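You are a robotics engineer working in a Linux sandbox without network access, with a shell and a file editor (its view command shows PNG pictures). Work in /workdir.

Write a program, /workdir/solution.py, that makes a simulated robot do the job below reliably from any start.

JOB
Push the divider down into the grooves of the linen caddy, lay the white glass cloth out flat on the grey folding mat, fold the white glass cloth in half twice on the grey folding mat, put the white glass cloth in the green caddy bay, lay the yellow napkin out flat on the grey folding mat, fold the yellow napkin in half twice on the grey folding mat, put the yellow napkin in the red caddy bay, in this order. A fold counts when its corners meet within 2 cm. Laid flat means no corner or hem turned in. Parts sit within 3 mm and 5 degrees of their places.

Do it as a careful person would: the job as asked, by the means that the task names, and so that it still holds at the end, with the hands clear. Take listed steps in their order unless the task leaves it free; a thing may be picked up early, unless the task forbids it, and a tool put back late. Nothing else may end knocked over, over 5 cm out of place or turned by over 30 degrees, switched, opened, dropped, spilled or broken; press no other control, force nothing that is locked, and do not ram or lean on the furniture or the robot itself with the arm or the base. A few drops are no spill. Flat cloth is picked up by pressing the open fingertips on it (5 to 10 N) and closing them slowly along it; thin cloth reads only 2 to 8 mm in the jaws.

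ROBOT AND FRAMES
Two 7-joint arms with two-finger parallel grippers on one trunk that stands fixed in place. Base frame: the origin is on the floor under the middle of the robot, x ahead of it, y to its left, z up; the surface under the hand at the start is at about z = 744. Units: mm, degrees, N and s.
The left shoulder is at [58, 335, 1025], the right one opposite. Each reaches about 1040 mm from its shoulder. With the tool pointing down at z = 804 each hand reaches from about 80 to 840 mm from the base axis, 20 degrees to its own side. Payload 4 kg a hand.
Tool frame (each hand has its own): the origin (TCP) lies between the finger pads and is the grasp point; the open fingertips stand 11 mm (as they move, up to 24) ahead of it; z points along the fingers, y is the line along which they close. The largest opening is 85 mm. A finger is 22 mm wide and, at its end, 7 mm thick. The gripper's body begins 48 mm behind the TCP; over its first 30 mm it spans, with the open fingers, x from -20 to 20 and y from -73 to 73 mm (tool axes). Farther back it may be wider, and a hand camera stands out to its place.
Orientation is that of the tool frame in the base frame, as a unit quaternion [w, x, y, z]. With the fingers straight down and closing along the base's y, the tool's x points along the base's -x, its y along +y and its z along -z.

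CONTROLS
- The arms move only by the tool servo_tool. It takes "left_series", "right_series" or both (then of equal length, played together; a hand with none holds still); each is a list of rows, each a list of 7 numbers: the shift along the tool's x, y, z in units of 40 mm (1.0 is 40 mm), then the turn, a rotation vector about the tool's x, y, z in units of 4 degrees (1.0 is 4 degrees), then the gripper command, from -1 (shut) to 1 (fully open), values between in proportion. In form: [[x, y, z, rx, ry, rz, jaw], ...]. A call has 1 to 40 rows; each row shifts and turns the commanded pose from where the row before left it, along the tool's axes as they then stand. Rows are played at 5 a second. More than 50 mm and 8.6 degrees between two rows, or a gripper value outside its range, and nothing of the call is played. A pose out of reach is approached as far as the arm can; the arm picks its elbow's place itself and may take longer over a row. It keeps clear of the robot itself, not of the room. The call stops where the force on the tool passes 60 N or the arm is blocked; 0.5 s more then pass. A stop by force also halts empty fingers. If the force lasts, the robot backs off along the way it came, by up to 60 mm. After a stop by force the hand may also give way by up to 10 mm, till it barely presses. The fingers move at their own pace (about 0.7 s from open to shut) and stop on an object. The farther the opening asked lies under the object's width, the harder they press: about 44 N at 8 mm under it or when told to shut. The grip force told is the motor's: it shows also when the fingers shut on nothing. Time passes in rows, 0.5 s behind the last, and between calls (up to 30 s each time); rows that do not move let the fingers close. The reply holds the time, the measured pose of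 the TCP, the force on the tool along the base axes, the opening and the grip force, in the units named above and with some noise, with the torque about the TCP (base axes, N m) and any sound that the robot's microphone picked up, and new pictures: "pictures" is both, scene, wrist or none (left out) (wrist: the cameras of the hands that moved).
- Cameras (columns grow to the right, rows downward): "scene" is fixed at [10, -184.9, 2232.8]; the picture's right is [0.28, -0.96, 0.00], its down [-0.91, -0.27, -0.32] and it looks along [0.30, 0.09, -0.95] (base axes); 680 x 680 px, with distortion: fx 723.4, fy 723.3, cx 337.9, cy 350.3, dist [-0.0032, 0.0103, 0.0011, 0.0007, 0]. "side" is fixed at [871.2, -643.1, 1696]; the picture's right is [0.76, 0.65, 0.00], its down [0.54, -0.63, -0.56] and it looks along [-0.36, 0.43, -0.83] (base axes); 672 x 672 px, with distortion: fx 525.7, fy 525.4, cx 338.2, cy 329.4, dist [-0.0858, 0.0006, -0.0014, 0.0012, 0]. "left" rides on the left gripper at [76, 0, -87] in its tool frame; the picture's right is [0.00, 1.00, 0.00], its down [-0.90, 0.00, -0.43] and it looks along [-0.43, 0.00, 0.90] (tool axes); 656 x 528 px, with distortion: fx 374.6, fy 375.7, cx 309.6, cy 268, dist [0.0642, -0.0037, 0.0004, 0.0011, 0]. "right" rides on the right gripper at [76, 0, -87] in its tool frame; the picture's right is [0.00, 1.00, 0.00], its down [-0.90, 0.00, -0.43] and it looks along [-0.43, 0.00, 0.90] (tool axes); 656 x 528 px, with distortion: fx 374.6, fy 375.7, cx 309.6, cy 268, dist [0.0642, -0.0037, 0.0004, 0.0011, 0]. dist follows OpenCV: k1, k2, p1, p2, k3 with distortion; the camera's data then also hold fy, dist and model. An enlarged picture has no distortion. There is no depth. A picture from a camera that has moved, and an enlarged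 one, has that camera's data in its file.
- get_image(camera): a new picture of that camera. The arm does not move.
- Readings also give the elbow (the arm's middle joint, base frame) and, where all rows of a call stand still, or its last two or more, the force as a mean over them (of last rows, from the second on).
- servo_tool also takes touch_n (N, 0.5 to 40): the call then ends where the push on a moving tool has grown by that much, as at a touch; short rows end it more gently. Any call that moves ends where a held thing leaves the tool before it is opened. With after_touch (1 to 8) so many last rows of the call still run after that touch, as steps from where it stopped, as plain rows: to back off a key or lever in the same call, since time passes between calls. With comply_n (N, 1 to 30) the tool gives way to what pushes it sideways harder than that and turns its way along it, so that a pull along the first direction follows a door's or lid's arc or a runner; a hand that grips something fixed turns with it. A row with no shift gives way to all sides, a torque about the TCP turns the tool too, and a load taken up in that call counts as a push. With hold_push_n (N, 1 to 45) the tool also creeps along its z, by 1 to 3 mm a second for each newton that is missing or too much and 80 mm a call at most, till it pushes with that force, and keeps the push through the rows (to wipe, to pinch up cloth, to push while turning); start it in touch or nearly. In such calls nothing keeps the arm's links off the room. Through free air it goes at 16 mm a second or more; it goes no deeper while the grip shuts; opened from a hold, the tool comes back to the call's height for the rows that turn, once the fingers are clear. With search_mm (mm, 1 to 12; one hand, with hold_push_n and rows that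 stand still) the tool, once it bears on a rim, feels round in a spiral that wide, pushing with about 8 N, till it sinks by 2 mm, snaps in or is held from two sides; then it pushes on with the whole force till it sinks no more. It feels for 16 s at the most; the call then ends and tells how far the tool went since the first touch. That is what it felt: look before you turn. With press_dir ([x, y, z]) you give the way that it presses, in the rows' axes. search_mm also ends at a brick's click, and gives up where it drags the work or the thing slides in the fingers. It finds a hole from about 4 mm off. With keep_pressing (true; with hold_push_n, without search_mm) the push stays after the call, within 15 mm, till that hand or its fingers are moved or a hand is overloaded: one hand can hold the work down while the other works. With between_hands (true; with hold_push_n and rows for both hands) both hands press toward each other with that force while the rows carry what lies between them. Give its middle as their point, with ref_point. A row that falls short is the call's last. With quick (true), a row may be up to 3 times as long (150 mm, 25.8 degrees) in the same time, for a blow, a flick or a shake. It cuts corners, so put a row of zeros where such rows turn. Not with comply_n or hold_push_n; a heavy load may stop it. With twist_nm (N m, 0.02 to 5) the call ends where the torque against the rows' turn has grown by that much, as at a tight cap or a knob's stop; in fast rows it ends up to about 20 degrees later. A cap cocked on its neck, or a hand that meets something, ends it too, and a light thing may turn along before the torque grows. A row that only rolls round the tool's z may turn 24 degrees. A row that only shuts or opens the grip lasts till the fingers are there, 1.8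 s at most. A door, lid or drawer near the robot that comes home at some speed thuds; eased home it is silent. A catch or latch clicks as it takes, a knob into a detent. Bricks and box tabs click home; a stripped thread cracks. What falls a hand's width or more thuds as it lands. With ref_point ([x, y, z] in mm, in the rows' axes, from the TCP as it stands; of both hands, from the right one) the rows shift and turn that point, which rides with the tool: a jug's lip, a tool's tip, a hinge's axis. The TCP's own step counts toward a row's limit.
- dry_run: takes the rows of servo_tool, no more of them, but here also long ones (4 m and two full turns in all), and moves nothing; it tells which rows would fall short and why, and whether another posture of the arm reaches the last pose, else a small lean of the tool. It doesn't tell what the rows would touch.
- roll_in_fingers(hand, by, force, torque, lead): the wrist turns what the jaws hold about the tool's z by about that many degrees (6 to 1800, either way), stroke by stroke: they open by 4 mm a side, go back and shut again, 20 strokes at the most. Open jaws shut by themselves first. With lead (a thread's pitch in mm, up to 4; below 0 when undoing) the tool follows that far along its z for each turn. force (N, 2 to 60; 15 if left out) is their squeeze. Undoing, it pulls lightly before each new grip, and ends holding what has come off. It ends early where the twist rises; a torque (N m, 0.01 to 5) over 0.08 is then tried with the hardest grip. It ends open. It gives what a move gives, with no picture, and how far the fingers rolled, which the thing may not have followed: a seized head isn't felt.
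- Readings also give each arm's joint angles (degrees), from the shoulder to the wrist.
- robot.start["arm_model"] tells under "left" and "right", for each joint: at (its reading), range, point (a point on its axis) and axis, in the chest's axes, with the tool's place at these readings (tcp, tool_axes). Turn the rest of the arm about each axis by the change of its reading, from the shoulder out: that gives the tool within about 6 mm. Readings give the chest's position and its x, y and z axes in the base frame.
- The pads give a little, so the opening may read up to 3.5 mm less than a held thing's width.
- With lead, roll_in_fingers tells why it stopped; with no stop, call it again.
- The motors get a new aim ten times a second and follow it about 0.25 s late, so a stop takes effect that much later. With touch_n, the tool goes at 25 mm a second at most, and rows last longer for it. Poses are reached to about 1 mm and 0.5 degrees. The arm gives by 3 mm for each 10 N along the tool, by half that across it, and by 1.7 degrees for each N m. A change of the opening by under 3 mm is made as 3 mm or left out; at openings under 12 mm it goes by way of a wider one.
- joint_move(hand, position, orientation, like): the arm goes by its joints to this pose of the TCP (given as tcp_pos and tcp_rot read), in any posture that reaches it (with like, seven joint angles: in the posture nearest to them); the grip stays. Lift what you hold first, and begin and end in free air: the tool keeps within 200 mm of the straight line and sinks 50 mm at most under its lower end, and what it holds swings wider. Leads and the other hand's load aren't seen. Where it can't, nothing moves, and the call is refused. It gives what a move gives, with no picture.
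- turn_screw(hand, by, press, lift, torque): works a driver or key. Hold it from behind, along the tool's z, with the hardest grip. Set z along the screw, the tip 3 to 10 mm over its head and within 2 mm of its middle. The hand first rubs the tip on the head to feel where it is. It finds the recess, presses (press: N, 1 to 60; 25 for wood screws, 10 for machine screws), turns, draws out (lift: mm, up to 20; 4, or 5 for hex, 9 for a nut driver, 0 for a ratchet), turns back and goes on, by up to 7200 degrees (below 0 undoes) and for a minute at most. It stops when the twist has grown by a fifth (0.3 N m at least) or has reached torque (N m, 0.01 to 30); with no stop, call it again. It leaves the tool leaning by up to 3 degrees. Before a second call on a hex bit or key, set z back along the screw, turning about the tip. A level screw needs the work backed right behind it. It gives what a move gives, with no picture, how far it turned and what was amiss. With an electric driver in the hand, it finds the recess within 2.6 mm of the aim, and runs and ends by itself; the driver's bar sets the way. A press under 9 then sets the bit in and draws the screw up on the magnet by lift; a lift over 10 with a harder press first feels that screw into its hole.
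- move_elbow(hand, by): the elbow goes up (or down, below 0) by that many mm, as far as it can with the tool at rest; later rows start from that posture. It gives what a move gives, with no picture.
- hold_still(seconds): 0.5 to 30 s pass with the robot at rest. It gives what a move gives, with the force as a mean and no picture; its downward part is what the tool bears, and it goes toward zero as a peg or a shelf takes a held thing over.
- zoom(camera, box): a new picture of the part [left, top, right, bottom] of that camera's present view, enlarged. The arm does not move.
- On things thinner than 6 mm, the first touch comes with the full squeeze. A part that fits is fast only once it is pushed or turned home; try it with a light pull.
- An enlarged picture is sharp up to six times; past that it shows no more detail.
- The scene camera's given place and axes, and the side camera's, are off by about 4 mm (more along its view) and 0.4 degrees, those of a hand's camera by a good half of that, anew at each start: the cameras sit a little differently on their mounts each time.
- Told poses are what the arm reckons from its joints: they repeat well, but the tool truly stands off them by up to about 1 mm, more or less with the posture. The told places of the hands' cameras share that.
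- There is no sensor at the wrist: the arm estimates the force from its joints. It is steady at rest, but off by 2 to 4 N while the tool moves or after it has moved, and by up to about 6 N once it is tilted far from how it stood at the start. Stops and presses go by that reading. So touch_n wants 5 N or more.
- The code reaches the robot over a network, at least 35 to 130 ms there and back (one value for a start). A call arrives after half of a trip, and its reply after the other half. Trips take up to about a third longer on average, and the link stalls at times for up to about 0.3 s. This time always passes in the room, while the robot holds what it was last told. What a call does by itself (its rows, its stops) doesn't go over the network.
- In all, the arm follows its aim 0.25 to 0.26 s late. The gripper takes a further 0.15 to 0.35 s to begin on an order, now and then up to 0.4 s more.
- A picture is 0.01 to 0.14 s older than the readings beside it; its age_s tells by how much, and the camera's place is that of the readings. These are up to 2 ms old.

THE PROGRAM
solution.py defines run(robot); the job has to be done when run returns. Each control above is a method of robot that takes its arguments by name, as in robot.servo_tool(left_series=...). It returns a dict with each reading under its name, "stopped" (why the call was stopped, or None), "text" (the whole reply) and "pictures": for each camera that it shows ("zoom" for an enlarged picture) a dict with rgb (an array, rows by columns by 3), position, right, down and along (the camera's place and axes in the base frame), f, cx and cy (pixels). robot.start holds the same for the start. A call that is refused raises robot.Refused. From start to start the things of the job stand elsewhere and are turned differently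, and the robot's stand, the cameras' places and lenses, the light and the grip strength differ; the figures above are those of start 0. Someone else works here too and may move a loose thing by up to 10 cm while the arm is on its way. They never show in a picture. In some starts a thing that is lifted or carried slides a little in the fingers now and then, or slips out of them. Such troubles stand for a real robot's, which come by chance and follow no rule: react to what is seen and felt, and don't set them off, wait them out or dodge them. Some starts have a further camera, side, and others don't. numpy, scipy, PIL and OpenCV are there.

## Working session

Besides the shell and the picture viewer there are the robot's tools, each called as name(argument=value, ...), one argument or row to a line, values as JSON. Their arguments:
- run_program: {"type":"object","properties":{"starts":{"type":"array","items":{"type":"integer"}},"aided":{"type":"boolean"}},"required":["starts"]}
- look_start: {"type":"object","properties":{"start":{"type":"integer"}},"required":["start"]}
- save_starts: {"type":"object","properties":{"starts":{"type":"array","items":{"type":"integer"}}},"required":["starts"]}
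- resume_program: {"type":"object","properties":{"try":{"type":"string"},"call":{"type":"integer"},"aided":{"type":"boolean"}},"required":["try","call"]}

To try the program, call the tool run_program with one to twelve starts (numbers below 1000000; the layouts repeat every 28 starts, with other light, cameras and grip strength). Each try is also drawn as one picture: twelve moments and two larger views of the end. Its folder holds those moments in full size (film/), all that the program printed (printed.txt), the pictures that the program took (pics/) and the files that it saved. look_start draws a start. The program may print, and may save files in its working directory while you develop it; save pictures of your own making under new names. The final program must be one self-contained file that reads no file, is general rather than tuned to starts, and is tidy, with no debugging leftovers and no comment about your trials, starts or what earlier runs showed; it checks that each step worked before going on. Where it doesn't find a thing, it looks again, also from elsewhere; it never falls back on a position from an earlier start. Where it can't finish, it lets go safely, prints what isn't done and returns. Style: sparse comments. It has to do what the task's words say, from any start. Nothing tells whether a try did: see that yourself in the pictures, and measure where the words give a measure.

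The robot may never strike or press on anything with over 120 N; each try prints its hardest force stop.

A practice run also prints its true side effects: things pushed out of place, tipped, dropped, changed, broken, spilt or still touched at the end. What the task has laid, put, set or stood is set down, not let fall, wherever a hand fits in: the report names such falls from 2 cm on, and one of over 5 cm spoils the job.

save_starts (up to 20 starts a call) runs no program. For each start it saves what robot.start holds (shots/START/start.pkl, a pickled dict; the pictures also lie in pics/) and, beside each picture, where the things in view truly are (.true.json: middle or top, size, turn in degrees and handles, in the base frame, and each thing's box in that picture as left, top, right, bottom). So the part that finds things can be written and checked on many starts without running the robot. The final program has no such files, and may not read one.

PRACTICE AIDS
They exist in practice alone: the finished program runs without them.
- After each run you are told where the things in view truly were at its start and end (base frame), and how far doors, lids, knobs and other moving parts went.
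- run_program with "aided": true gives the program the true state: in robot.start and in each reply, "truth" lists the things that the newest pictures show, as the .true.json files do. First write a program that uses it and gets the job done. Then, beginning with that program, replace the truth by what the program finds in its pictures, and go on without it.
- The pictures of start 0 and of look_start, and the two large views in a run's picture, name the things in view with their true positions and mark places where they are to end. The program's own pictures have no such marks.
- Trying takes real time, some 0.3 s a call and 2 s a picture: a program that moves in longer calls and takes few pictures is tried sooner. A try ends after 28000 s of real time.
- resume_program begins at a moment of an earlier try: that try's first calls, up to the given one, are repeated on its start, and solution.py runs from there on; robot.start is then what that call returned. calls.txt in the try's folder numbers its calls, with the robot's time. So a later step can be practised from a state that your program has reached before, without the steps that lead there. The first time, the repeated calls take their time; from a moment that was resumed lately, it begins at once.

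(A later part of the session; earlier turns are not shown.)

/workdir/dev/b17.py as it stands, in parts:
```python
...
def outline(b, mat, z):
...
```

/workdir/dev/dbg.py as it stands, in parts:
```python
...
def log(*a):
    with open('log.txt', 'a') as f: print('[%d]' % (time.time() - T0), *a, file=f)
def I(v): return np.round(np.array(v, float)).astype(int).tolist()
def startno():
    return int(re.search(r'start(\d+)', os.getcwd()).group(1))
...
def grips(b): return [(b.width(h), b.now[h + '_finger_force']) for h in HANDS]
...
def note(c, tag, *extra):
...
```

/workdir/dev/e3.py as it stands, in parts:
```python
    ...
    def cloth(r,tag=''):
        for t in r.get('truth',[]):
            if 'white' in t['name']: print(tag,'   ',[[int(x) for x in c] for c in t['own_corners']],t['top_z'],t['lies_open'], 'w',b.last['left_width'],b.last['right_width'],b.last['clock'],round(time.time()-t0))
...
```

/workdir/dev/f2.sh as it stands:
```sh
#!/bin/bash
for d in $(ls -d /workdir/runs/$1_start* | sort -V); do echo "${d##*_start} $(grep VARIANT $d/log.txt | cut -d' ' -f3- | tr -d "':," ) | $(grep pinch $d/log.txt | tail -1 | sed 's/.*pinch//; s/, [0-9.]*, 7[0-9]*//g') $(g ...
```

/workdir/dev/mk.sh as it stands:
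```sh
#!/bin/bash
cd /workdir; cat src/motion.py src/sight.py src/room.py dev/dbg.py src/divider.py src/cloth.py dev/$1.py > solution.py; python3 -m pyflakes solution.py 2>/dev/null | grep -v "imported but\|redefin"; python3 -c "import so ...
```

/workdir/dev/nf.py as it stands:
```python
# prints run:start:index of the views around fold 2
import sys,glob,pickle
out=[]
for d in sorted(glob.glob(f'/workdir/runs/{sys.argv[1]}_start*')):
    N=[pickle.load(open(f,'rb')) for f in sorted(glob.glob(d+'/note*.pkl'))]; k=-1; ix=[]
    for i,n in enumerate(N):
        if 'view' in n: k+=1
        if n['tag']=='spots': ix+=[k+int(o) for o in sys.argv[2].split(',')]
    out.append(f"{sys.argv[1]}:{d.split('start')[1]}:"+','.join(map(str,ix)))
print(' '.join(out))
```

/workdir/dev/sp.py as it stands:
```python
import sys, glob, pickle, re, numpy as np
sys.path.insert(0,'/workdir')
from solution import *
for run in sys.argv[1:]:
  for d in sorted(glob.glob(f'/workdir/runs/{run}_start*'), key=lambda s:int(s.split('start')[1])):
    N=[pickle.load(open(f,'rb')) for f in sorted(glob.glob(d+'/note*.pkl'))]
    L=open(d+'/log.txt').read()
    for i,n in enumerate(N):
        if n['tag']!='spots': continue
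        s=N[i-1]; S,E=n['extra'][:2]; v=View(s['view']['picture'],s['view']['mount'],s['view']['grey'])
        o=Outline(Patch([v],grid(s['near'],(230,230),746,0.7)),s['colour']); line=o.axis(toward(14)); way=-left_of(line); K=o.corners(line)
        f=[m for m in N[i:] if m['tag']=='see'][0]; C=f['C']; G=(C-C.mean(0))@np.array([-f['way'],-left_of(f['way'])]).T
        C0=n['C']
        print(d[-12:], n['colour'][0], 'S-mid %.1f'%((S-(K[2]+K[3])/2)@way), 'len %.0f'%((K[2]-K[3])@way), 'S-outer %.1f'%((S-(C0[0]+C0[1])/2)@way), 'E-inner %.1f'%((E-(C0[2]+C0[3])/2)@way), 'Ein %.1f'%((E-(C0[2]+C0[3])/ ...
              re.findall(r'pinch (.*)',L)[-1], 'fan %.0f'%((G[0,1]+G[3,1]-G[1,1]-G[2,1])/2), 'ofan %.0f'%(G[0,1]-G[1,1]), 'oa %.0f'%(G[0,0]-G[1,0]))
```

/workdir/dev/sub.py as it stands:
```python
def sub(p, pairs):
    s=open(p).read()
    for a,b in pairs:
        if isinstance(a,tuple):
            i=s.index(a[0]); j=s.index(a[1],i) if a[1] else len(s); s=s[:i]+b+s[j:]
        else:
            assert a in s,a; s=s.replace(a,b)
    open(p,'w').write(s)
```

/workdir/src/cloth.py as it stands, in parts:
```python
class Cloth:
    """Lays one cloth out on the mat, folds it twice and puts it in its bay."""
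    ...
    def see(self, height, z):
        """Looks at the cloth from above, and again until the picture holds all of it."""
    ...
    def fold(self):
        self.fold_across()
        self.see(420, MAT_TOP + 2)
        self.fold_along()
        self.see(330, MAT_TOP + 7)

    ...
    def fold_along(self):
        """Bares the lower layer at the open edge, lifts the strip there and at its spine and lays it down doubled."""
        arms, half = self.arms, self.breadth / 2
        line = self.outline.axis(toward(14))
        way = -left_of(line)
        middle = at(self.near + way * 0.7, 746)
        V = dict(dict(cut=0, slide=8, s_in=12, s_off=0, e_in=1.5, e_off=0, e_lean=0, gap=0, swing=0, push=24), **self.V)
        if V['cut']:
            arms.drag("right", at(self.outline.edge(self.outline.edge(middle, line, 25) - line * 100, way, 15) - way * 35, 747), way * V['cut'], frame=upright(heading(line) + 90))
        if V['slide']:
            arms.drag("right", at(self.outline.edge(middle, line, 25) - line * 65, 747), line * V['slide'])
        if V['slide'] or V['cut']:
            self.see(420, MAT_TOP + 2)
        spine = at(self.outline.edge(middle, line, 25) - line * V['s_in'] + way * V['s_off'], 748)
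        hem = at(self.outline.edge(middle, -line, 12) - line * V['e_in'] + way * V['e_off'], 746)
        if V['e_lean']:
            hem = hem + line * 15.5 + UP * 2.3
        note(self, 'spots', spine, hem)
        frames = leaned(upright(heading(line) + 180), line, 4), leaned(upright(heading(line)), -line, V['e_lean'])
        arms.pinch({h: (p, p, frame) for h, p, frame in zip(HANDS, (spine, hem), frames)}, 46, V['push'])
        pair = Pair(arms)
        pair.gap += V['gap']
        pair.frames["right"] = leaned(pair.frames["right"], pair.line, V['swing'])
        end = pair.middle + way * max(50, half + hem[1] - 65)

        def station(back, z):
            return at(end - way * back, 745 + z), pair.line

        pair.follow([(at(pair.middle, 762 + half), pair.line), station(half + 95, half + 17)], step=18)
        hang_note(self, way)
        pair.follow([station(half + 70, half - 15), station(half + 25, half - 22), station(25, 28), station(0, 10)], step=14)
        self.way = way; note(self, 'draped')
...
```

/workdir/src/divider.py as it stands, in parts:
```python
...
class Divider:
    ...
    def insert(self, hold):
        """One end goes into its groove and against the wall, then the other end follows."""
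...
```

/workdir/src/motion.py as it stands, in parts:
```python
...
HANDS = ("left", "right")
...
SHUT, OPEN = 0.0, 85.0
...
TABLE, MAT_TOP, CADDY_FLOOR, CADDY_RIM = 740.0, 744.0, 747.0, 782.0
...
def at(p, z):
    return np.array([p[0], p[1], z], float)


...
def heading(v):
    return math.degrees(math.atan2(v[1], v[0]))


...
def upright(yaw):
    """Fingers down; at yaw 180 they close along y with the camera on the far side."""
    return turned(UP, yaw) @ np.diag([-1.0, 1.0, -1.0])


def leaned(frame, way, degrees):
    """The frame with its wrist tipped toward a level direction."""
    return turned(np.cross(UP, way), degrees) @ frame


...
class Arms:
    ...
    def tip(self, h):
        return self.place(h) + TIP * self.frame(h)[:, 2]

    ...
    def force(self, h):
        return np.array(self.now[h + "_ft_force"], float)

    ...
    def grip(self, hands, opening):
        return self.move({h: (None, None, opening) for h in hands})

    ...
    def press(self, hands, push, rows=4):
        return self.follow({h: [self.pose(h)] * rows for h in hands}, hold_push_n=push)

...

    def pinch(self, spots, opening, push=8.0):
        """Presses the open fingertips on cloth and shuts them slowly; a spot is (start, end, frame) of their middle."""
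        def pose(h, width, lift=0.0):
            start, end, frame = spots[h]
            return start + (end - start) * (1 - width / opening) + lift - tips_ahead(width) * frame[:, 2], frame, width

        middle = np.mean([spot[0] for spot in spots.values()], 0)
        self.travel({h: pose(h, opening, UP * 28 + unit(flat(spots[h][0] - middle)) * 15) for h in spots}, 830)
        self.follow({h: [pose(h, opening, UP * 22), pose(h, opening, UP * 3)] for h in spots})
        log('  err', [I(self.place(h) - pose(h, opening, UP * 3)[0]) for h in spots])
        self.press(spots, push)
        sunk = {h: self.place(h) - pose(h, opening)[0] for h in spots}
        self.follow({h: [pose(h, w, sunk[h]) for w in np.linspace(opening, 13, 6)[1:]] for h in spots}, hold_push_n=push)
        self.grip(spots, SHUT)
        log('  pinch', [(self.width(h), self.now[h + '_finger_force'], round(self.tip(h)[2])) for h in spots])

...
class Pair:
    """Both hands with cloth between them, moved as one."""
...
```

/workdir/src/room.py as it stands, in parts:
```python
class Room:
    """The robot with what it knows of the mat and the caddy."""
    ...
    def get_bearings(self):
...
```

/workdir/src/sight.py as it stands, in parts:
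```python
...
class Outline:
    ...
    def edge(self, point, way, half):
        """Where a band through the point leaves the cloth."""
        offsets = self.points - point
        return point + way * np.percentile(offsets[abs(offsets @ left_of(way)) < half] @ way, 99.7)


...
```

View /workdir/pics/m.png

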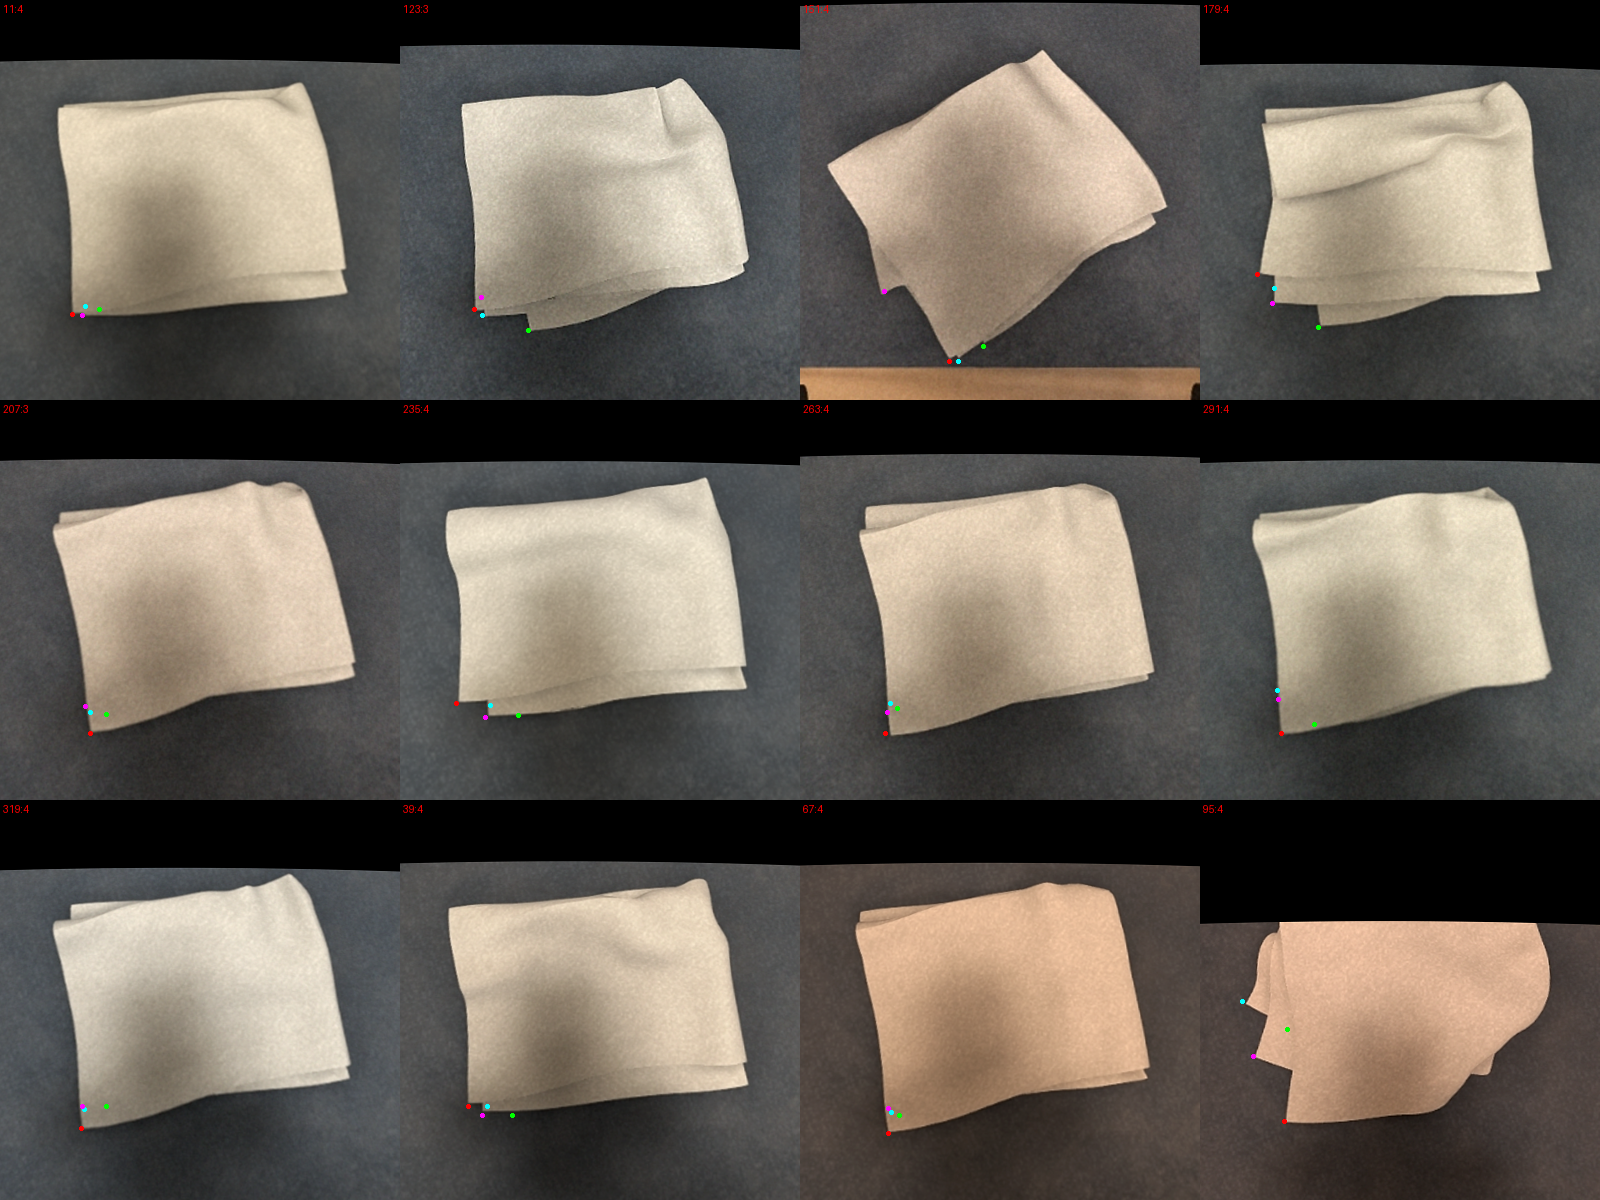

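```bash
cd /workdir
python3 - <<'E'
import sys; sys.path.insert(0,'dev')
from sub import sub
sub('src/cloth.py',[("dict(cut=0, slide=8, s_in=12, s_off=0, e_in=1.5, e_off=0, e_lean=0, gap=0, swing=0, push=24)","dict(cut=9, slide=8, s_in=12, s_off=0.5, e_in=-0.5, gap=4, push=24, ease=1)"),
(("        spine = at(self.outline.edge(middle, line, 25) - line * V['s_in']","        end = pair.middle + way * max"),
'''        spine = self.outline.edge(middle, line, 25)
        middle = at(np.mean([self.outline.edge(spine - line * 20, side, 12) for side in (way, -way)], 0), 746) + way * V['s_off']
        spine = at(self.outline.edge(middle, line, 25) - line * V['s_in'], 748)
        hem = at(self.outline.edge(middle, -line, 12) - line * V['e_in'], 746)
        note(self, 'spots', spine, hem)
        frames = leaned(upright(heading(line) + 180), line, 4), upright(heading(line))
        arms.pinch({h: (p, p, frame) for h, p, frame in zip(HANDS, (spine, hem), frames)}, 46, V['push'], V['ease'])
        pair = Pair(arms)
        pair.gap += V['gap']
''')])
sub('src/motion.py',[("def pinch(self, spots, opening, push=8.0):","def pinch(self, spots, opening, push=8.0, ease=0):"),
("        self.grip(spots, SHUT)\n","        if ease:\n            log('  before', grips(self), [I(self.force(h)) for h in spots])\n            self.press(spots, 4, 3)\n            log('  eased', grips(self), [I(self.force(h)) for h in spots], [round(self.tip(h)[2], 1) for h in spots])\n        self.grip(spots, SHUT)\n")])
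E
cat > dev/e45.py <<'E'

VS = [dict(), dict(s_in=5), dict(cut=0), dict(slide=0, e_in=4)]
def run(robot):
    room = Room(robot); room.get_bearings(); n = startno() // 28
    c = Cloth(room, 'white', 280, 360, 'green'); c.V = VS[n % 4]; log('VARIANT', c.V)
    c.see(560, TABLE + 2); c.fold()
E
sed -i "s/grep -E '!!|SHORT'/grep -E '!!'/" dev/f2.sh; sed -i "s/; s\/, \[0-9.\]\*, 7\[0-9\]\*\/\/g/; s\/, 7[0-9]*)\/)\/g/" dev/f2.sh; cat dev/f2.sh; dev/mk.sh e45
```

```text
#!/bin/bash
for d in $(ls -d /workdir/runs/$1_start* | sort -V); do echo "${d##*_start} $(grep VARIANT $d/log.txt | cut -d' ' -f3- | tr -d "':," ) | $(grep pinch $d/log.txt | tail -1 | sed 's/.*pinch//; s/, 7[0-9]*)/)/g') $(grep spots $d/log.txt | sed 's/.*spots//; s/len.*t [0-9]*//' | tr -d ,) $(grep 'hang s' $d/log.txt | sed 's/.*\] b/hb/; s/ z.*//' | tr -d ,) | $(grep -E 'SPREAD' $d/log.txt | tail -1 | sed 's/.*see //; s/ at .*//' | tr -d ,) $(grep -E '!!' $d/log.txt | cut -c1-80)"; done
```

run_program(
  starts=[11,39,67,95,123,151,179,207,235,263,291,319],
  aided=true,
)

```text
start 11: the program ran to its end; ended at 156 s after 50 calls; force stops 0; side effects: none; picture: runs/051_start11/film.png
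truly, at the start (base frame, mm): linen caddy middle [528.0, -486.0, 761.0], turned -80.0 degrees; divider middle [715.0, -19.0, 781.0], turned -75.0 degrees; white glass cloth middle [453.0, 321.0, 741.0], its own corners [[297.0, 499.0, 741.0], [320.0, 139.0, 741.0], [600.0, 148.0, 741.0], [576.0, 509.0, 741.0]], 100% lying open; grey folding mat top [485.0, -95.0, 744.0], turned -90.0 degrees; green caddy bay top [429.0, -503.0, 747.0], turned -80.0 degrees; yellow napkin middle [661.0, 326.0, 740.0], its own corners [[515.0, 493.0, 741.0], [495.0, 192.0, 741.0], [798.0, 166.0, 741.0], [817.0, 468.0, 742.0]], 100% lying open; red caddy bay top [626.0, -469.0, 747.0], turned -80.0 degrees; slotted rest middle [715.0, -19.0, 752.0], turned -75.0 degrees
truly, at the end (base frame, mm): linen caddy middle [528.0, -486.0, 761.0], turned -80.0 degrees; divider middle [715.0, -19.0, 781.0], turned -75.0 degrees; white glass cloth middle [459.0, -67.0, 749.0], its own corners [[372.0, 10.0, 748.0], [380.0, -1.0, 745.0], [380.0, 4.0, 747.0], [384.0, 6.0, 748.0]], 27% lying open; grey folding mat top [485.0, -95.0, 744.0], turned -90.0 degrees; green caddy bay top [429.0, -503.0, 747.0], turned -80.0 degrees; yellow napkin middle [661.0, 326.0, 740.0], its own corners [[515.0, 493.0, 741.0], [495.0, 192.0, 741.0], [798.0, 166.0, 741.0], [817.0, 468.0, 742.0]], 100% lying open; red caddy bay top [626.0, -469.0, 747.0], turned -80.0 degrees; slotted rest middle [715.0, -19.0, 752.0], turned -75.0 degrees

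start 39: the program ran to its end; ended at 158 s after 50 calls; force stops 0; side effects: none; picture: runs/051_start39/film.png
truly, at the start (base frame, mm): linen caddy middle [528.0, -486.0, 761.0], turned -80.0 degrees; divider middle [715.0, -19.0, 781.0], turned -75.0 degrees; white glass cloth middle [453.0, 321.0, 741.0], its own corners [[297.0, 499.0, 741.0], [320.0, 139.0, 741.0], [600.0, 148.0, 741.0], [576.0, 509.0, 741.0]], 100% lying open; grey folding mat top [485.0, -95.0, 744.0], turned -90.0 degrees; green caddy bay top [429.0, -503.0, 747.0], turned -80.0 degrees; yellow napkin middle [661.0, 326.0, 740.0], its own corners [[515.0, 493.0, 741.0], [495.0, 192.0, 741.0], [798.0, 166.0, 741.0], [817.0, 468.0, 742.0]], 100% lying open; red caddy bay top [626.0, -469.0, 747.0], turned -80.0 degrees; slotted rest middle [715.0, -19.0, 752.0], turned -75.0 degrees
truly, at the end (base frame, mm): linen caddy middle [528.0, -486.0, 761.0], turned -80.0 degrees; divider middle [715.0, -19.0, 781.0], turned -75.0 degrees; white glass cloth middle [452.0, -70.0, 749.0], its own corners [[361.0, 6.0, 747.0], [378.0, -4.0, 745.0], [379.0, 4.0, 746.0], [371.0, 2.0, 747.0]], 27% lying open; grey folding mat top [485.0, -95.0, 744.0], turned -90.0 degrees; green caddy bay top [429.0, -503.0, 747.0], turned -80.0 degrees; yellow napkin middle [661.0, 326.0, 740.0], its own corners [[515.0, 493.0, 741.0], [495.0, 191.0, 741.0], [798.0, 166.0, 741.0], [817.0, 468.0, 742.0]], 100% lying open; red caddy bay top [626.0, -469.0, 747.0], turned -80.0 degrees; slotted rest middle [715.0, -19.0, 752.0], turned -75.0 degrees

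start 67: the program ran to its end; ended at 147 s after 45 calls; force stops 0; side effects: none; picture: runs/051_start67/film.png
truly, at the start (base frame, mm): linen caddy middle [528.0, -486.0, 761.0], turned -80.0 degrees; divider middle [715.0, -19.0, 781.0], turned -75.0 degrees; white glass cloth middle [453.0, 321.0, 741.0], its own corners [[297.0, 499.0, 741.0], [320.0, 139.0, 741.0], [600.0, 148.0, 741.0], [576.0, 509.0, 741.0]], 100% lying open; grey folding mat top [485.0, -95.0, 744.0], turned -90.0 degrees; green caddy bay top [429.0, -503.0, 747.0], turned -80.0 degrees; yellow napkin middle [661.0, 326.0, 740.0], its own corners [[515.0, 493.0, 741.0], [495.0, 192.0, 741.0], [798.0, 166.0, 741.0], [817.0, 468.0, 742.0]], 100% lying open; red caddy bay top [626.0, -469.0, 747.0], turned -80.0 degrees; slotted rest middle [715.0, -19.0, 752.0], turned -75.0 degrees
truly, at the end (base frame, mm): linen caddy middle [528.0, -486.0, 761.0], turned -80.0 degrees; divider middle [715.0, -19.0, 781.0], turned -75.0 degrees; white glass cloth middle [462.0, -70.0, 750.0], its own corners [[383.0, 15.0, 745.0], [375.0, -21.0, 745.0], [384.0, 0.0, 746.0], [382.0, 3.0, 747.0]], 27% lying open; grey folding mat top [485.0, -95.0, 744.0], turned -90.0 degrees; green caddy bay top [429.0, -503.0, 747.0], turned -80.0 degrees; yellow napkin middle [661.0, 326.0, 740.0], its own corners [[515.0, 493.0, 741.0], [495.0, 191.0, 741.0], [798.0, 166.0, 741.0], [817.0, 468.0, 742.0]], 100% lying open; red caddy bay top [626.0, -469.0, 747.0], turned -80.0 degrees; slotted rest middle [715.0, -19.0, 752.0], turned -75.0 degrees

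start 95: the program ran to its end; ended at 147 s after 45 calls; force stops 0; side effects: none; picture: runs/051_start95/film.png
truly, at the start (base frame, mm): linen caddy middle [528.0, -486.0, 761.0], turned -80.0 degrees; divider middle [715.0, -19.0, 781.0], turned -75.0 degrees; white glass cloth middle [453.0, 321.0, 741.0], its own corners [[297.0, 499.0, 741.0], [320.0, 139.0, 741.0], [600.0, 148.0, 741.0], [576.0, 509.0, 741.0]], 100% lying open; grey folding mat top [485.0, -95.0, 744.0], turned -90.0 degrees; green caddy bay top [429.0, -503.0, 747.0], turned -80.0 degrees; yellow napkin middle [661.0, 326.0, 740.0], its own corners [[515.0, 493.0, 741.0], [495.0, 192.0, 741.0], [798.0, 166.0, 741.0], [817.0, 468.0, 742.0]], 100% lying open; red caddy bay top [626.0, -469.0, 747.0], turned -80.0 degrees; slotted rest middle [715.0, -19.0, 752.0], turned -75.0 degrees
truly, at the end (base frame, mm): linen caddy middle [528.0, -486.0, 761.0], turned -80.0 degrees; divider middle [715.0, -19.0, 781.0], turned -75.0 degrees; white glass cloth middle [460.0, -71.0, 748.0], its own corners [[370.0, 4.0, 746.0], [381.0, -8.0, 745.0], [380.0, -1.0, 747.0], [387.0, 3.0, 748.0]], 27% lying open; grey folding mat top [485.0, -95.0, 744.0], turned -90.0 degrees; green caddy bay top [429.0, -503.0, 747.0], turned -80.0 degrees; yellow napkin middle [661.0, 326.0, 740.0], its own corners [[515.0, 493.0, 741.0], [495.0, 192.0, 741.0], [798.0, 166.0, 741.0], [817.0, 468.0, 742.0]], 100% lying open; red caddy bay top [626.0, -469.0, 747.0], turned -80.0 degrees; slotted rest middle [715.0, -19.0, 752.0], turned -75.0 degrees

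start 123: the program ran to its end; ended at 155 s after 50 calls; force stops 0; side effects: none; picture: runs/051_start123/film.png
truly, at the start (base frame, mm): linen caddy middle [528.0, -486.0, 761.0], turned -80.0 degrees; divider middle [715.0, -19.0, 781.0], turned -75.0 degrees; white glass cloth middle [453.0, 321.0, 741.0], its own corners [[297.0, 499.0, 741.0], [320.0, 139.0, 741.0], [600.0, 148.0, 741.0], [576.0, 509.0, 741.0]], 100% lying open; grey folding mat top [485.0, -95.0, 744.0], turned -90.0 degrees; green caddy bay top [429.0, -503.0, 747.0], turned -80.0 degrees; yellow napkin middle [661.0, 326.0, 740.0], its own corners [[515.0, 493.0, 741.0], [495.0, 192.0, 741.0], [798.0, 166.0, 741.0], [817.0, 468.0, 742.0]], 100% lying open; red caddy bay top [626.0, -469.0, 747.0], turned -80.0 degrees; leaflet middle [864.0, -378.0, 873.0], turned -91.0 degrees; slotted rest middle [715.0, -19.0, 752.0], turned -75.0 degrees
truly, at the end (base frame, mm): linen caddy middle [528.0, -486.0, 761.0], turned -80.0 degrees; divider middle [715.0, -19.0, 781.0], turned -75.0 degrees; white glass cloth middle [459.0, -70.0, 749.0], its own corners [[373.0, 6.0, 745.0], [380.0, -2.0, 745.0], [381.0, 4.0, 746.0], [389.0, 7.0, 748.0]], 27% lying open; grey folding mat top [485.0, -95.0, 744.0], turned -90.0 degrees; green caddy bay top [429.0, -503.0, 747.0], turned -80.0 degrees; yellow napkin middle [661.0, 326.0, 740.0], its own corners [[515.0, 493.0, 741.0], [495.0, 192.0, 741.0], [798.0, 166.0, 741.0], [817.0, 468.0, 742.0]], 100% lying open; red caddy bay top [626.0, -469.0, 747.0], turned -80.0 degrees; slotted rest middle [715.0, -19.0, 752.0], turned -75.0 degrees

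start 151: the program ran to its end; ended at 152 s after 50 calls; force stops 0; side effects: none; picture: runs/051_start151/film.png
truly, at the start (base frame, mm): linen caddy middle [528.0, -486.0, 761.0], turned -80.0 degrees; divider middle [715.0, -19.0, 781.0], turned -75.0 degrees; white glass cloth middle [453.0, 321.0, 741.0], its own corners [[297.0, 499.0, 741.0], [320.0, 139.0, 741.0], [600.0, 148.0, 741.0], [576.0, 509.0, 741.0]], 100% lying open; grey folding mat top [485.0, -95.0, 744.0], turned -90.0 degrees; green caddy bay top [429.0, -503.0, 747.0], turned -80.0 degrees; yellow napkin middle [661.0, 326.0, 740.0], its own corners [[515.0, 493.0, 741.0], [495.0, 192.0, 741.0], [798.0, 166.0, 741.0], [817.0, 468.0, 742.0]], 100% lying open; red caddy bay top [626.0, -469.0, 747.0], turned -80.0 degrees; slotted rest middle [715.0, -19.0, 752.0], turned -75.0 degrees; leaflet middle [864.0, -378.0, 873.0], turned -91.0 degrees
truly, at the end (base frame, mm): linen caddy middle [528.0, -486.0, 761.0], turned -80.0 degrees; divider middle [715.0, -19.0, 781.0], turned -75.0 degrees; white glass cloth middle [453.0, -70.0, 749.0], its own corners [[357.0, 5.0, 745.0], [380.0, -2.0, 745.0], [384.0, 2.0, 746.0], [373.0, 6.0, 747.0]], 28% lying open; grey folding mat top [485.0, -95.0, 744.0], turned -90.0 degrees; green caddy bay top [429.0, -503.0, 747.0], turned -80.0 degrees; yellow napkin middle [661.0, 326.0, 740.0], its own corners [[515.0, 493.0, 741.0], [495.0, 192.0, 741.0], [798.0, 166.0, 741.0], [817.0, 468.0, 742.0]], 100% lying open; red caddy bay top [626.0, -469.0, 747.0], turned -80.0 degrees; slotted rest middle [715.0, -19.0, 752.0], turned -75.0 degrees

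start 179: the program ran to its end; ended at 146 s after 45 calls; force stops 0; side effects: none; picture: runs/051_start179/film.png
truly, at the start (base frame, mm): linen caddy middle [528.0, -486.0, 761.0], turned -80.0 degrees; divider middle [715.0, -20.0, 781.0], turned -75.0 degrees; white glass cloth middle [453.0, 321.0, 741.0], its own corners [[297.0, 499.0, 741.0], [320.0, 139.0, 741.0], [600.0, 148.0, 741.0], [576.0, 508.0, 741.0]], 100% lying open; grey folding mat top [485.0, -95.0, 744.0], turned -90.0 degrees; green caddy bay top [429.0, -503.0, 747.0], turned -80.0 degrees; yellow napkin middle [661.0, 326.0, 740.0], its own corners [[515.0, 493.0, 741.0], [495.0, 191.0, 741.0], [798.0, 166.0, 741.0], [817.0, 467.0, 742.0]], 100% lying open; red caddy bay top [626.0, -469.0, 747.0], turned -80.0 degrees; slotted rest middle [715.0, -20.0, 752.0], turned -75.0 degrees; leaflet middle [864.0, -379.0, 873.0], turned -91.0 degrees
truly, at the end (base frame, mm): linen caddy middle [528.0, -486.0, 761.0], turned -80.0 degrees; divider middle [715.0, -20.0, 781.0], turned -75.0 degrees; white glass cloth middle [456.0, -70.0, 749.0], its own corners [[367.0, 6.0, 747.0], [378.0, -3.0, 745.0], [377.0, 3.0, 747.0], [384.0, 4.0, 748.0]], 27% lying open; grey folding mat top [485.0, -95.0, 744.0], turned -90.0 degrees; green caddy bay top [429.0, -503.0, 747.0], turned -80.0 degrees; yellow napkin middle [661.0, 326.0, 740.0], its own corners [[515.0, 493.0, 741.0], [495.0, 191.0, 741.0], [798.0, 166.0, 741.0], [817.0, 467.0, 742.0]], 100% lying open; red caddy bay top [626.0, -469.0, 747.0], turned -80.0 degrees; slotted rest middle [715.0, -20.0, 752.0], turned -75.0 degrees

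start 207: the program ran to its end; ended at 146 s after 45 calls; force stops 0; side effects: none; picture: runs/051_start207/film.png
truly, at the start (base frame, mm): linen caddy middle [528.0, -486.0, 761.0], turned -80.0 degrees; divider middle [715.0, -19.0, 781.0], turned -75.0 degrees; white glass cloth middle [453.0, 321.0, 741.0], its own corners [[297.0, 499.0, 741.0], [320.0, 139.0, 741.0], [600.0, 148.0, 741.0], [576.0, 509.0, 741.0]], 100% lying open; grey folding mat top [485.0, -95.0, 744.0], turned -90.0 degrees; green caddy bay top [429.0, -503.0, 747.0], turned -80.0 degrees; yellow napkin middle [661.0, 326.0, 740.0], its own corners [[515.0, 493.0, 741.0], [495.0, 192.0, 741.0], [798.0, 166.0, 741.0], [817.0, 468.0, 742.0]], 100% lying open; red caddy bay top [626.0, -469.0, 747.0], turned -80.0 degrees; slotted rest middle [715.0, -19.0, 752.0], turned -75.0 degrees; leaflet middle [864.0, -378.0, 873.0], turned -91.0 degrees
truly, at the end (base frame, mm): linen caddy middle [528.0, -486.0, 761.0], turned -80.0 degrees; divider middle [715.0, -19.0, 781.0], turned -75.0 degrees; white glass cloth middle [455.0, -72.0, 749.0], its own corners [[366.0, 5.0, 747.0], [378.0, -7.0, 745.0], [377.0, 0.0, 747.0], [382.0, 3.0, 748.0]], 27% lying open; grey folding mat top [485.0, -95.0, 744.0], turned -90.0 degrees; green caddy bay top [429.0, -503.0, 747.0], turned -80.0 degrees; yellow napkin middle [661.0, 326.0, 740.0], its own corners [[515.0, 493.0, 741.0], [495.0, 192.0, 741.0], [798.0, 166.0, 741.0], [817.0, 468.0, 742.0]], 100% lying open; red caddy bay top [626.0, -469.0, 747.0], turned -80.0 degrees; slotted rest middle [715.0, -19.0, 752.0], turned -75.0 degrees

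start 235: the program ran to its end; ended at 156 s after 50 calls; force stops 0; side effects: none; picture: runs/051_start235/film.png
truly, at the start (base frame, mm): linen caddy middle [528.0, -486.0, 761.0], turned -80.0 degrees; divider middle [715.0, -19.0, 781.0], turned -75.0 degrees; white glass cloth middle [453.0, 321.0, 741.0], its own corners [[297.0, 499.0, 741.0], [320.0, 139.0, 741.0], [600.0, 148.0, 741.0], [576.0, 509.0, 741.0]], 100% lying open; grey folding mat top [485.0, -95.0, 744.0], turned -90.0 degrees; green caddy bay top [429.0, -503.0, 747.0], turned -80.0 degrees; yellow napkin middle [661.0, 326.0, 740.0], its own corners [[515.0, 493.0, 741.0], [495.0, 192.0, 741.0], [798.0, 166.0, 741.0], [817.0, 468.0, 742.0]], 100% lying open; red caddy bay top [626.0, -469.0, 747.0], turned -80.0 degrees; slotted rest middle [715.0, -19.0, 752.0], turned -75.0 degrees; leaflet middle [864.0, -378.0, 873.0], turned -91.0 degrees
truly, at the end (base frame, mm): linen caddy middle [528.0, -486.0, 761.0], turned -80.0 degrees; divider middle [715.0, -19.0, 781.0], turned -75.0 degrees; white glass cloth middle [458.0, -67.0, 748.0], its own corners [[368.0, 7.0, 746.0], [380.0, -2.0, 745.0], [380.0, 6.0, 746.0], [383.0, 7.0, 748.0]], 28% lying open; grey folding mat top [485.0, -95.0, 744.0], turned -90.0 degrees; green caddy bay top [429.0, -503.0, 747.0], turned -80.0 degrees; yellow napkin middle [661.0, 326.0, 740.0], its own corners [[515.0, 493.0, 741.0], [495.0, 191.0, 741.0], [798.0, 166.0, 741.0], [817.0, 468.0, 742.0]], 100% lying open; red caddy bay top [626.0, -469.0, 747.0], turned -80.0 degrees; slotted rest middle [715.0, -19.0, 752.0], turned -75.0 degrees

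start 263: the program ran to its end; ended at 153 s after 50 calls; force stops 0; side effects: none; picture: runs/051_start263/film.png
truly, at the start (base frame, mm): linen caddy middle [528.0, -486.0, 761.0], turned -80.0 degrees; divider middle [715.0, -19.0, 781.0], turned -75.0 degrees; white glass cloth middle [453.0, 321.0, 741.0], its own corners [[297.0, 499.0, 741.0], [320.0, 139.0, 741.0], [600.0, 148.0, 741.0], [576.0, 509.0, 741.0]], 100% lying open; grey folding mat top [485.0, -95.0, 744.0], turned -90.0 degrees; green caddy bay top [429.0, -503.0, 747.0], turned -80.0 degrees; yellow napkin middle [661.0, 326.0, 740.0], its own corners [[515.0, 493.0, 741.0], [495.0, 192.0, 741.0], [798.0, 166.0, 741.0], [817.0, 468.0, 742.0]], 100% lying open; red caddy bay top [626.0, -469.0, 747.0], turned -80.0 degrees; slotted rest middle [715.0, -19.0, 752.0], turned -75.0 degrees
truly, at the end (base frame, mm): linen caddy middle [528.0, -486.0, 761.0], turned -80.0 degrees; divider middle [715.0, -19.0, 781.0], turned -75.0 degrees; white glass cloth middle [452.0, -76.0, 749.0], its own corners [[365.0, 6.0, 746.0], [369.0, -16.0, 745.0], [370.0, -18.0, 747.0], [373.0, -2.0, 747.0]], 27% lying open; grey folding mat top [485.0, -95.0, 744.0], turned -90.0 degrees; green caddy bay top [429.0, -503.0, 747.0], turned -80.0 degrees; yellow napkin middle [661.0, 326.0, 740.0], its own corners [[515.0, 493.0, 741.0], [495.0, 192.0, 741.0], [798.0, 166.0, 741.0], [817.0, 468.0, 742.0]], 100% lying open; red caddy bay top [626.0, -469.0, 747.0], turned -80.0 degrees; slotted rest middle [715.0, -19.0, 752.0], turned -75.0 degrees

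start 291: the program ran to its end; ended at 146 s after 45 calls; force stops 0; side effects: none; picture: runs/051_start291/film.png
truly, at the start (base frame, mm): linen caddy middle [528.0, -486.0, 761.0], turned -80.0 degrees; divider middle [715.0, -19.0, 781.0], turned -75.0 degrees; white glass cloth middle [453.0, 321.0, 741.0], its own corners [[297.0, 499.0, 741.0], [320.0, 139.0, 741.0], [600.0, 148.0, 741.0], [576.0, 509.0, 741.0]], 100% lying open; grey folding mat top [485.0, -95.0, 744.0], turned -90.0 degrees; green caddy bay top [429.0, -503.0, 747.0], turned -80.0 degrees; yellow napkin middle [661.0, 326.0, 740.0], its own corners [[515.0, 493.0, 741.0], [495.0, 192.0, 741.0], [798.0, 166.0, 741.0], [817.0, 468.0, 742.0]], 100% lying open; red caddy bay top [626.0, -469.0, 747.0], turned -80.0 degrees; slotted rest middle [715.0, -19.0, 752.0], turned -75.0 degrees
truly, at the end (base frame, mm): linen caddy middle [528.0, -486.0, 761.0], turned -80.0 degrees; divider middle [715.0, -19.0, 781.0], turned -75.0 degrees; white glass cloth middle [459.0, -69.0, 748.0], its own corners [[372.0, 10.0, 747.0], [382.0, -6.0, 745.0], [378.0, 2.0, 747.0], [386.0, 7.0, 748.0]], 27% lying open; grey folding mat top [485.0, -95.0, 744.0], turned -90.0 degrees; green caddy bay top [429.0, -503.0, 747.0], turned -80.0 degrees; yellow napkin middle [661.0, 326.0, 740.0], its own corners [[515.0, 493.0, 741.0], [495.0, 192.0, 741.0], [798.0, 166.0, 741.0], [817.0, 468.0, 742.0]], 100% lying open; red caddy bay top [626.0, -469.0, 747.0], turned -80.0 degrees; slotted rest middle [715.0, -19.0, 752.0], turned -75.0 degrees

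start 319: the program ran to its end; ended at 143 s after 45 calls; force stops 0; side effects: none; picture: runs/051_start319/film.png
truly, at the start (base frame, mm): linen caddy middle [528.0, -486.0, 761.0], turned -80.0 degrees; divider middle [715.0, -19.0, 781.0], turned -75.0 degrees; white glass cloth middle [453.0, 321.0, 741.0], its own corners [[297.0, 499.0, 741.0], [320.0, 139.0, 741.0], [600.0, 148.0, 741.0], [576.0, 509.0, 741.0]], 100% lying open; grey folding mat top [485.0, -95.0, 744.0], turned -90.0 degrees; green caddy bay top [429.0, -503.0, 747.0], turned -80.0 degrees; yellow napkin middle [661.0, 326.0, 740.0], its own corners [[515.0, 493.0, 741.0], [495.0, 192.0, 741.0], [798.0, 166.0, 741.0], [817.0, 468.0, 742.0]], 100% lying open; red caddy bay top [626.0, -469.0, 747.0], turned -80.0 degrees; slotted rest middle [715.0, -19.0, 752.0], turned -75.0 degrees
truly, at the end (base frame, mm): linen caddy middle [528.0, -486.0, 761.0], turned -80.0 degrees; divider middle [715.0, -19.0, 781.0], turned -75.0 degrees; white glass cloth middle [456.0, -70.0, 749.0], its own corners [[366.0, 4.0, 749.0], [379.0, -6.0, 745.0], [379.0, -1.0, 746.0], [374.0, 3.0, 748.0]], 27% lying open; grey folding mat top [485.0, -95.0, 744.0], turned -90.0 degrees; green caddy bay top [429.0, -503.0, 747.0], turned -80.0 degrees; yellow napkin middle [661.0, 326.0, 740.0], its own corners [[515.0, 493.0, 741.0], [495.0, 192.0, 741.0], [798.0, 166.0, 741.0], [817.0, 468.0, 742.0]], 100% lying open; red caddy bay top [626.0, -469.0, 747.0], turned -80.0 degrees; slotted rest middle [715.0, -19.0, 752.0], turned -75.0 degrees
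```

```bash
cd /workdir && dev/f2.sh 051; python3 dev/sp.py 051 | cut -d'[' -f1; grep -hE "before|eased" runs/051_start{11,39,67}/log.txt; python3 dev/np.py 4 400 135 $(python3 dev/nf.py 051 1)
```

```text
11 {} |  [(1.9, 13.0), (2.7, 4.1)]  gapL [12 3] gapR [0 8]  [[121 2] [-9 2]] hb [54 52 52 45] | a [7 -6 -1 0] b [6 0 -1 -5] SPREAD 14 [273]   !! 120.0 stopped in row 5 (right hand): the held thing left the tool; th
39 {s_in 5} |  [(3.4, 2.2), (3.0, 3.3)]  gapL [12 2] gapR [0 7]  [[130 2] [-7 2]] hb [63 54 50 48] | a [7 -7 0 0] b [10 -4 -7 1] SPREAD 20 
67 {cut 0} |  [(2.5, 10.2), (2.8, 3.1)]  gapL [2 12] gapR [4 13]  [[120 3] [-10 3]] hb [43 69 53 49] | a [15 -18 0 3] b [-6 11 -3 -2] SPREAD 37 [249]   !! 111.4 stopped in row 3 (right hand): the held thing left the tool; th
95 {slide 0 e_in 4} |  [(2.4, 12.3), (2.4, 16.2)]  gapL [12 5] gapR [2 5]  [[120 3] [-15 1]] hb [53 50 49 38] | a [7 -8 -1 1] b [8 0 0 -8] SPREAD 17 
123 {} |  [(2.4, 3.8), (2.8, 4.3)]  gapL [12 4] gapR [1 8]  [[119 3] [-11 2]] hb [55 55 50 41] | a [4 -5 0 1] b [7 2 0 -9] SPREAD 16 [287]   !! 120.4 stopped in row 4 (left hand): the held thing left the tool; the
151 {s_in 5} |  [(4.1, 2.6), (2.7, 1.8)]  gapL [13 2] gapR [0 6]  [[128 3] [-10 1]] hb [69 62 56 55] | a [6 -6 -3 3] b [16 -5 -10 0] SPREAD 27 
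179 {cut 0} |  [(2.5, 8.6), (2.8, 4.2)]  gapL [6 10] gapR [3 11]  [[121 5] [-11 6]] hb [56 48 49 41] | a [6 -6 0 0] b [8 0 -1 -8] SPREAD 17 
207 {slide 0 e_in 4} |  [(2.4, 10.0), (2.9, 5.4)]  gapL [12 5] gapR [2 6]  [[120 3] [-17 3]] hb [53 48 48 38] | a [7 -8 -1 1] b [8 0 -1 -7] SPREAD 17 
235 {} |  [(2.7, 4.6), (2.7, 4.9)]  gapL [11 4] gapR [2 9]  [[121 3] [-11 3]] hb [52 48 46 36] | a [5 -7 1 1] b [9 -1 -3 -6] SPREAD 15 
263 {s_in 5} |  [(1.6, 43.7), (2.9, 6.1)]  gapL [10 5] gapR [2 8]  [[126 7] [-12 6]] hb [44 55 52 37] | a [14 -8 -10 4] b [1 2 2 -5] SPREAD 25 
291 {cut 0} |  [(3.1, 6.3), (2.3, 24.1)]  gapL [6 10] gapR [5 14]  [[120 3] [-11 3]] hb [55 67 52 41] | a [8 -10 -1 2] b [6 0 2 -7] SPREAD 19 
319 {slide 0 e_in 4} |  [(2.9, 4.4), (2.2, 28.0)]  gapL [13 4] gapR [0 3]  [[121 2] [-14 1]] hb [56 55 51 48] | a [6 -7 -2 3] b [7 -3 -4 0] SPREAD 17 [232]   !! 108.2 stopped in row 5 (right hand): the held thing left the tool; th
/051_start11 w S-mid 1.3 len 368 S-outer 5.8 E-inner -1.3 Ein -12.1 
/051_start39 w S-mid 1.3 len 367 S-outer 6.0 E-inner -0.5 Ein -10.1 
/051_start67 w S-mid -1.1 len 366 S-outer 9.6 E-inner -3.1 Ein -11.9 
/051_start95 w S-mid 1.6 len 368 S-outer 5.9 E-inner -1.2 Ein -18.3 
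051_start123 w S-mid 1.5 len 368 S-outer 6.7 E-inner -1.0 Ein -14.0 
051_start151 w S-mid 1.4 len 367 S-outer 5.2 E-inner -1.4 Ein -13.7 
051_start179 w S-mid -0.4 len 369 S-outer 10.7 E-inner 0.6 Ein -12.9 
051_start207 w S-mid 1.9 len 369 S-outer 7.7 E-inner 0.2 Ein -20.4 
051_start235 w S-mid 1.6 len 368 S-outer 7.7 E-inner 0.0 Ein -14.4 
051_start263 w S-mid 1.6 len 367 S-outer 11.2 E-inner 3.0 Ein -15.2 
051_start291 w S-mid -0.9 len 369 S-outer 9.1 E-inner -2.7 Ein -13.2 
051_start319 w S-mid 1.3 len 367 S-outer 5.3 E-inner -1.1 Ein -17.8 
[273]   before [(8.9, 0.7), (18.9, 0.7)] [[-1, -2, 4], [-1, 0, 2]]
[278]   eased [(8.9, 0.7), (11.6, 1.5)] [[-1, -2, 4], [-2, 0, 3]] [np.float64(746.5), np.float64(745.6)]
[277]   before [(14.8, 5.0), (14.8, 0.8)] [[-3, 5, 24], [1, -2, 23]]
[288]   eased [(15.2, 1.5), (12.9, 0.1)] [[-2, 1, 6], [3, -1, 4]] [np.float64(745.1), np.float64(746.1)]
[249]   before [(23.6, 0.6), (32.9, 0.1)] [[0, 1, 2], [1, 2, 1]]
[256]   eased [(11.5, 1.9), (13.6, 2.1)] [[0, 1, 5], [0, 2, 2]] [np.float64(746.1), np.float64(745.8)]
```

```bash
cd /workdir
grep -hE "see gapL|spots|gripped|down a|see a " runs/047_start*/log.txt | sed 's/^\[[0-9]*\] //; s/len.*t [0-9]*//; s/ at \[.*//' | cut -c1-100 | head -70
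```

```text
white see gapL [3, 6] gapR [3, 13]  
white see gapL [7, -3] gapR [1, 14]  
white spots gapL [7, -3] gapR [1, 14]  [[116, 0], [-18, 0]]
white see a [4, -10, 4, 2] b [-9, 0, 12, -2] SPREAD 22
white gripped a [1, -10, 6, 2] b [-8, -1, 12, -3] SPREAD 21
white down a [-6, -6, 6, 7] b [0, -5, 10, -5] SPREAD 20
white see a [-7, -6, 6, 7] b [0, -5, 9, -5] SPREAD 19
yellow see gapL [5, 4] gapR [4, 8]  
yellow see gapL [6, -2] gapR [2, 9]  
yellow spots gapL [6, -2] gapR [2, 9]  [[143, 4], [-9, 1]]
yellow see a [1, 0, -1, 0] b [-7, 12, 8, -12] SPREAD 24
yellow gripped a [-8, 6, 4, -3] b [-1, 8, 5, -12] SPREAD 21
yellow down a [-17, 19, 13, -14] b [6, -1, -1, -4] SPREAD 36
yellow see a [-17, 18, 12, -14] b [6, -1, -1, -4] SPREAD 36
white see gapL [-2, 5] gapR [2, 15]  
white see gapL [0, -3] gapR [0, 16]  
white spots gapL [0, -3] gapR [0, 16]  [[133, 4], [-16, 5]]
white see a [5, -8, -2, 5] b [12, -18, -3, 9] SPREAD 33
white gripped a [1, -6, 0, 6] b [14, -19, -4, 9] SPREAD 34
white down a [-8, 2, 3, 3] b [16, -22, -4, 9] SPREAD 41
white see a [-8, 2, 3, 3] b [16, -22, -4, 9] SPREAD 41
yellow see gapL [10, 2] gapR [-3, 4]  
yellow see gapL [9, -4] gapR [-3, 5]  
yellow spots gapL [9, -4] gapR [-3, 5]  [[127, 3], [3, 3]]
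yellow see a [3, -7, 2, 1] b [-4, 11, 5, -12] SPREAD 25
yellow gripped a [2, -6, 3, 1] b [-4, 11, 4, -12] SPREAD 23
yellow down a [-5, 6, 3, -3] b [1, 6, 5, -11] SPREAD 19
yellow see a [-6, 5, 3, -3] b [0, 5, 5, -11] SPREAD 18
white see gapL [7, 9] gapR [3, 12]  
white see gapL [13, -2] gapR [2, 13]  
white spots gapL [13, -2] gapR [2, 13]  [[119, 2], [1, 2]]
white see a [8, -15, 2, 5] b [9, -13, -2, 6] SPREAD 32
white gripped a [7, -15, 3, 5] b [9, -12, -3, 6] SPREAD 30
white down a [-5, -8, 7, 6] b [9, -10, -2, 2] SPREAD 20
white see a [-5, -8, 7, 7] b [10, -10, -2, 2] SPREAD 21
yellow see gapL [2, 4] gapR [1, 6]  
yellow see gapL [2, -1] gapR [-1, 9]  
yellow spots gapL [2, -1] gapR [-1, 9]  [[130, 4], [-11, 4]]
yellow see a [1, 0, 1, -2] b [-10, 10, 9, -9] SPREAD 20
yellow gripped a [-4, 1, 3, 0] b [-6, 8, 8, -11] SPREAD 20
yellow down a [-14, 9, 10, -5] b [1, 4, 3, -8] SPREAD 24
yellow see a [-14, 9, 10, -5] b [1, 4, 3, -8] SPREAD 24
white see gapL [3, 6] gapR [3, 12]  
white see gapL [6, -4] gapR [3, 13]  
white spots gapL [6, -4] gapR [3, 13]  [[117, 0], [-16, 0]]
white see a [6, -12, 4, 2] b [-10, 8, 5, -3] SPREAD 26
white gripped a [5, -12, 4, 2] b [-8, 8, 4, -4] SPREAD 23
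white down a [-2, 0, 2, 1] b [5, 3, 0, -9] SPREAD 31
white see a [-2, -2, 2, 2] b [5, 3, 1, -9] SPREAD 29
yellow see gapL [12, -14] gapR [-29, -7]  
yellow see gapL [13, -16] gapR [-29, -7]  
yellow spots gapL [13, -16] gapR [-29, -7]  [[143, 4], [-18, 4]]
yellow see a [3, 1, -19, 14] b [-22, 0, 31, -9] SPREAD 57
yellow gripped a [0, 2, -17, 16] b [-18, -1, 30, -11] SPREAD 52
yellow down a [-9, 11, -15, 14] b [-8, -8, 25, -9] SPREAD 44
yellow see a [-9, 11, -15, 14] b [-8, -8, 25, -9] SPREAD 44
white see gapL [8, 6] gapR [4, 9]  
white see gapL [13, -8] gapR [2, 11]  
white spots gapL [13, -8] gapR [2, 11]  [[133, 2], [-15, 2]]
white see a [1, -4, 2, 1] b [10, 0, -6, -4] SPREAD 17
white gripped a [-2, -3, 3, 2] b [11, 0, -7, -4] SPREAD 18
white down a [-1, -3, 1, 2] b [12, -2, -7, -3] SPREAD 19
white see a [-1, -4, 1, 3] b [12, -3, -7, -3] SPREAD 19
yellow see gapL [8, 3] gapR [2, 6]  
yellow see gapL [8, -2] gapR [-1, 7]  
yellow spots gapL [8, -2] gapR [-1, 7]  [[128, 5], [5, 5]]
yellow see a [5, -6, -3, 3] b [17, -14, -11, 8] SPREAD 33
yellow see a [5, -6, -3, 3] b [17, -14, -11, 8] SPREAD 33
yellow gripped a [2, -5, -1, 4] b [18, -14, -12, 8] SPREAD 33
yellow down a [-1, -4, 2, 3] b [18, -13, -12, 7] SPREAD 32
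```

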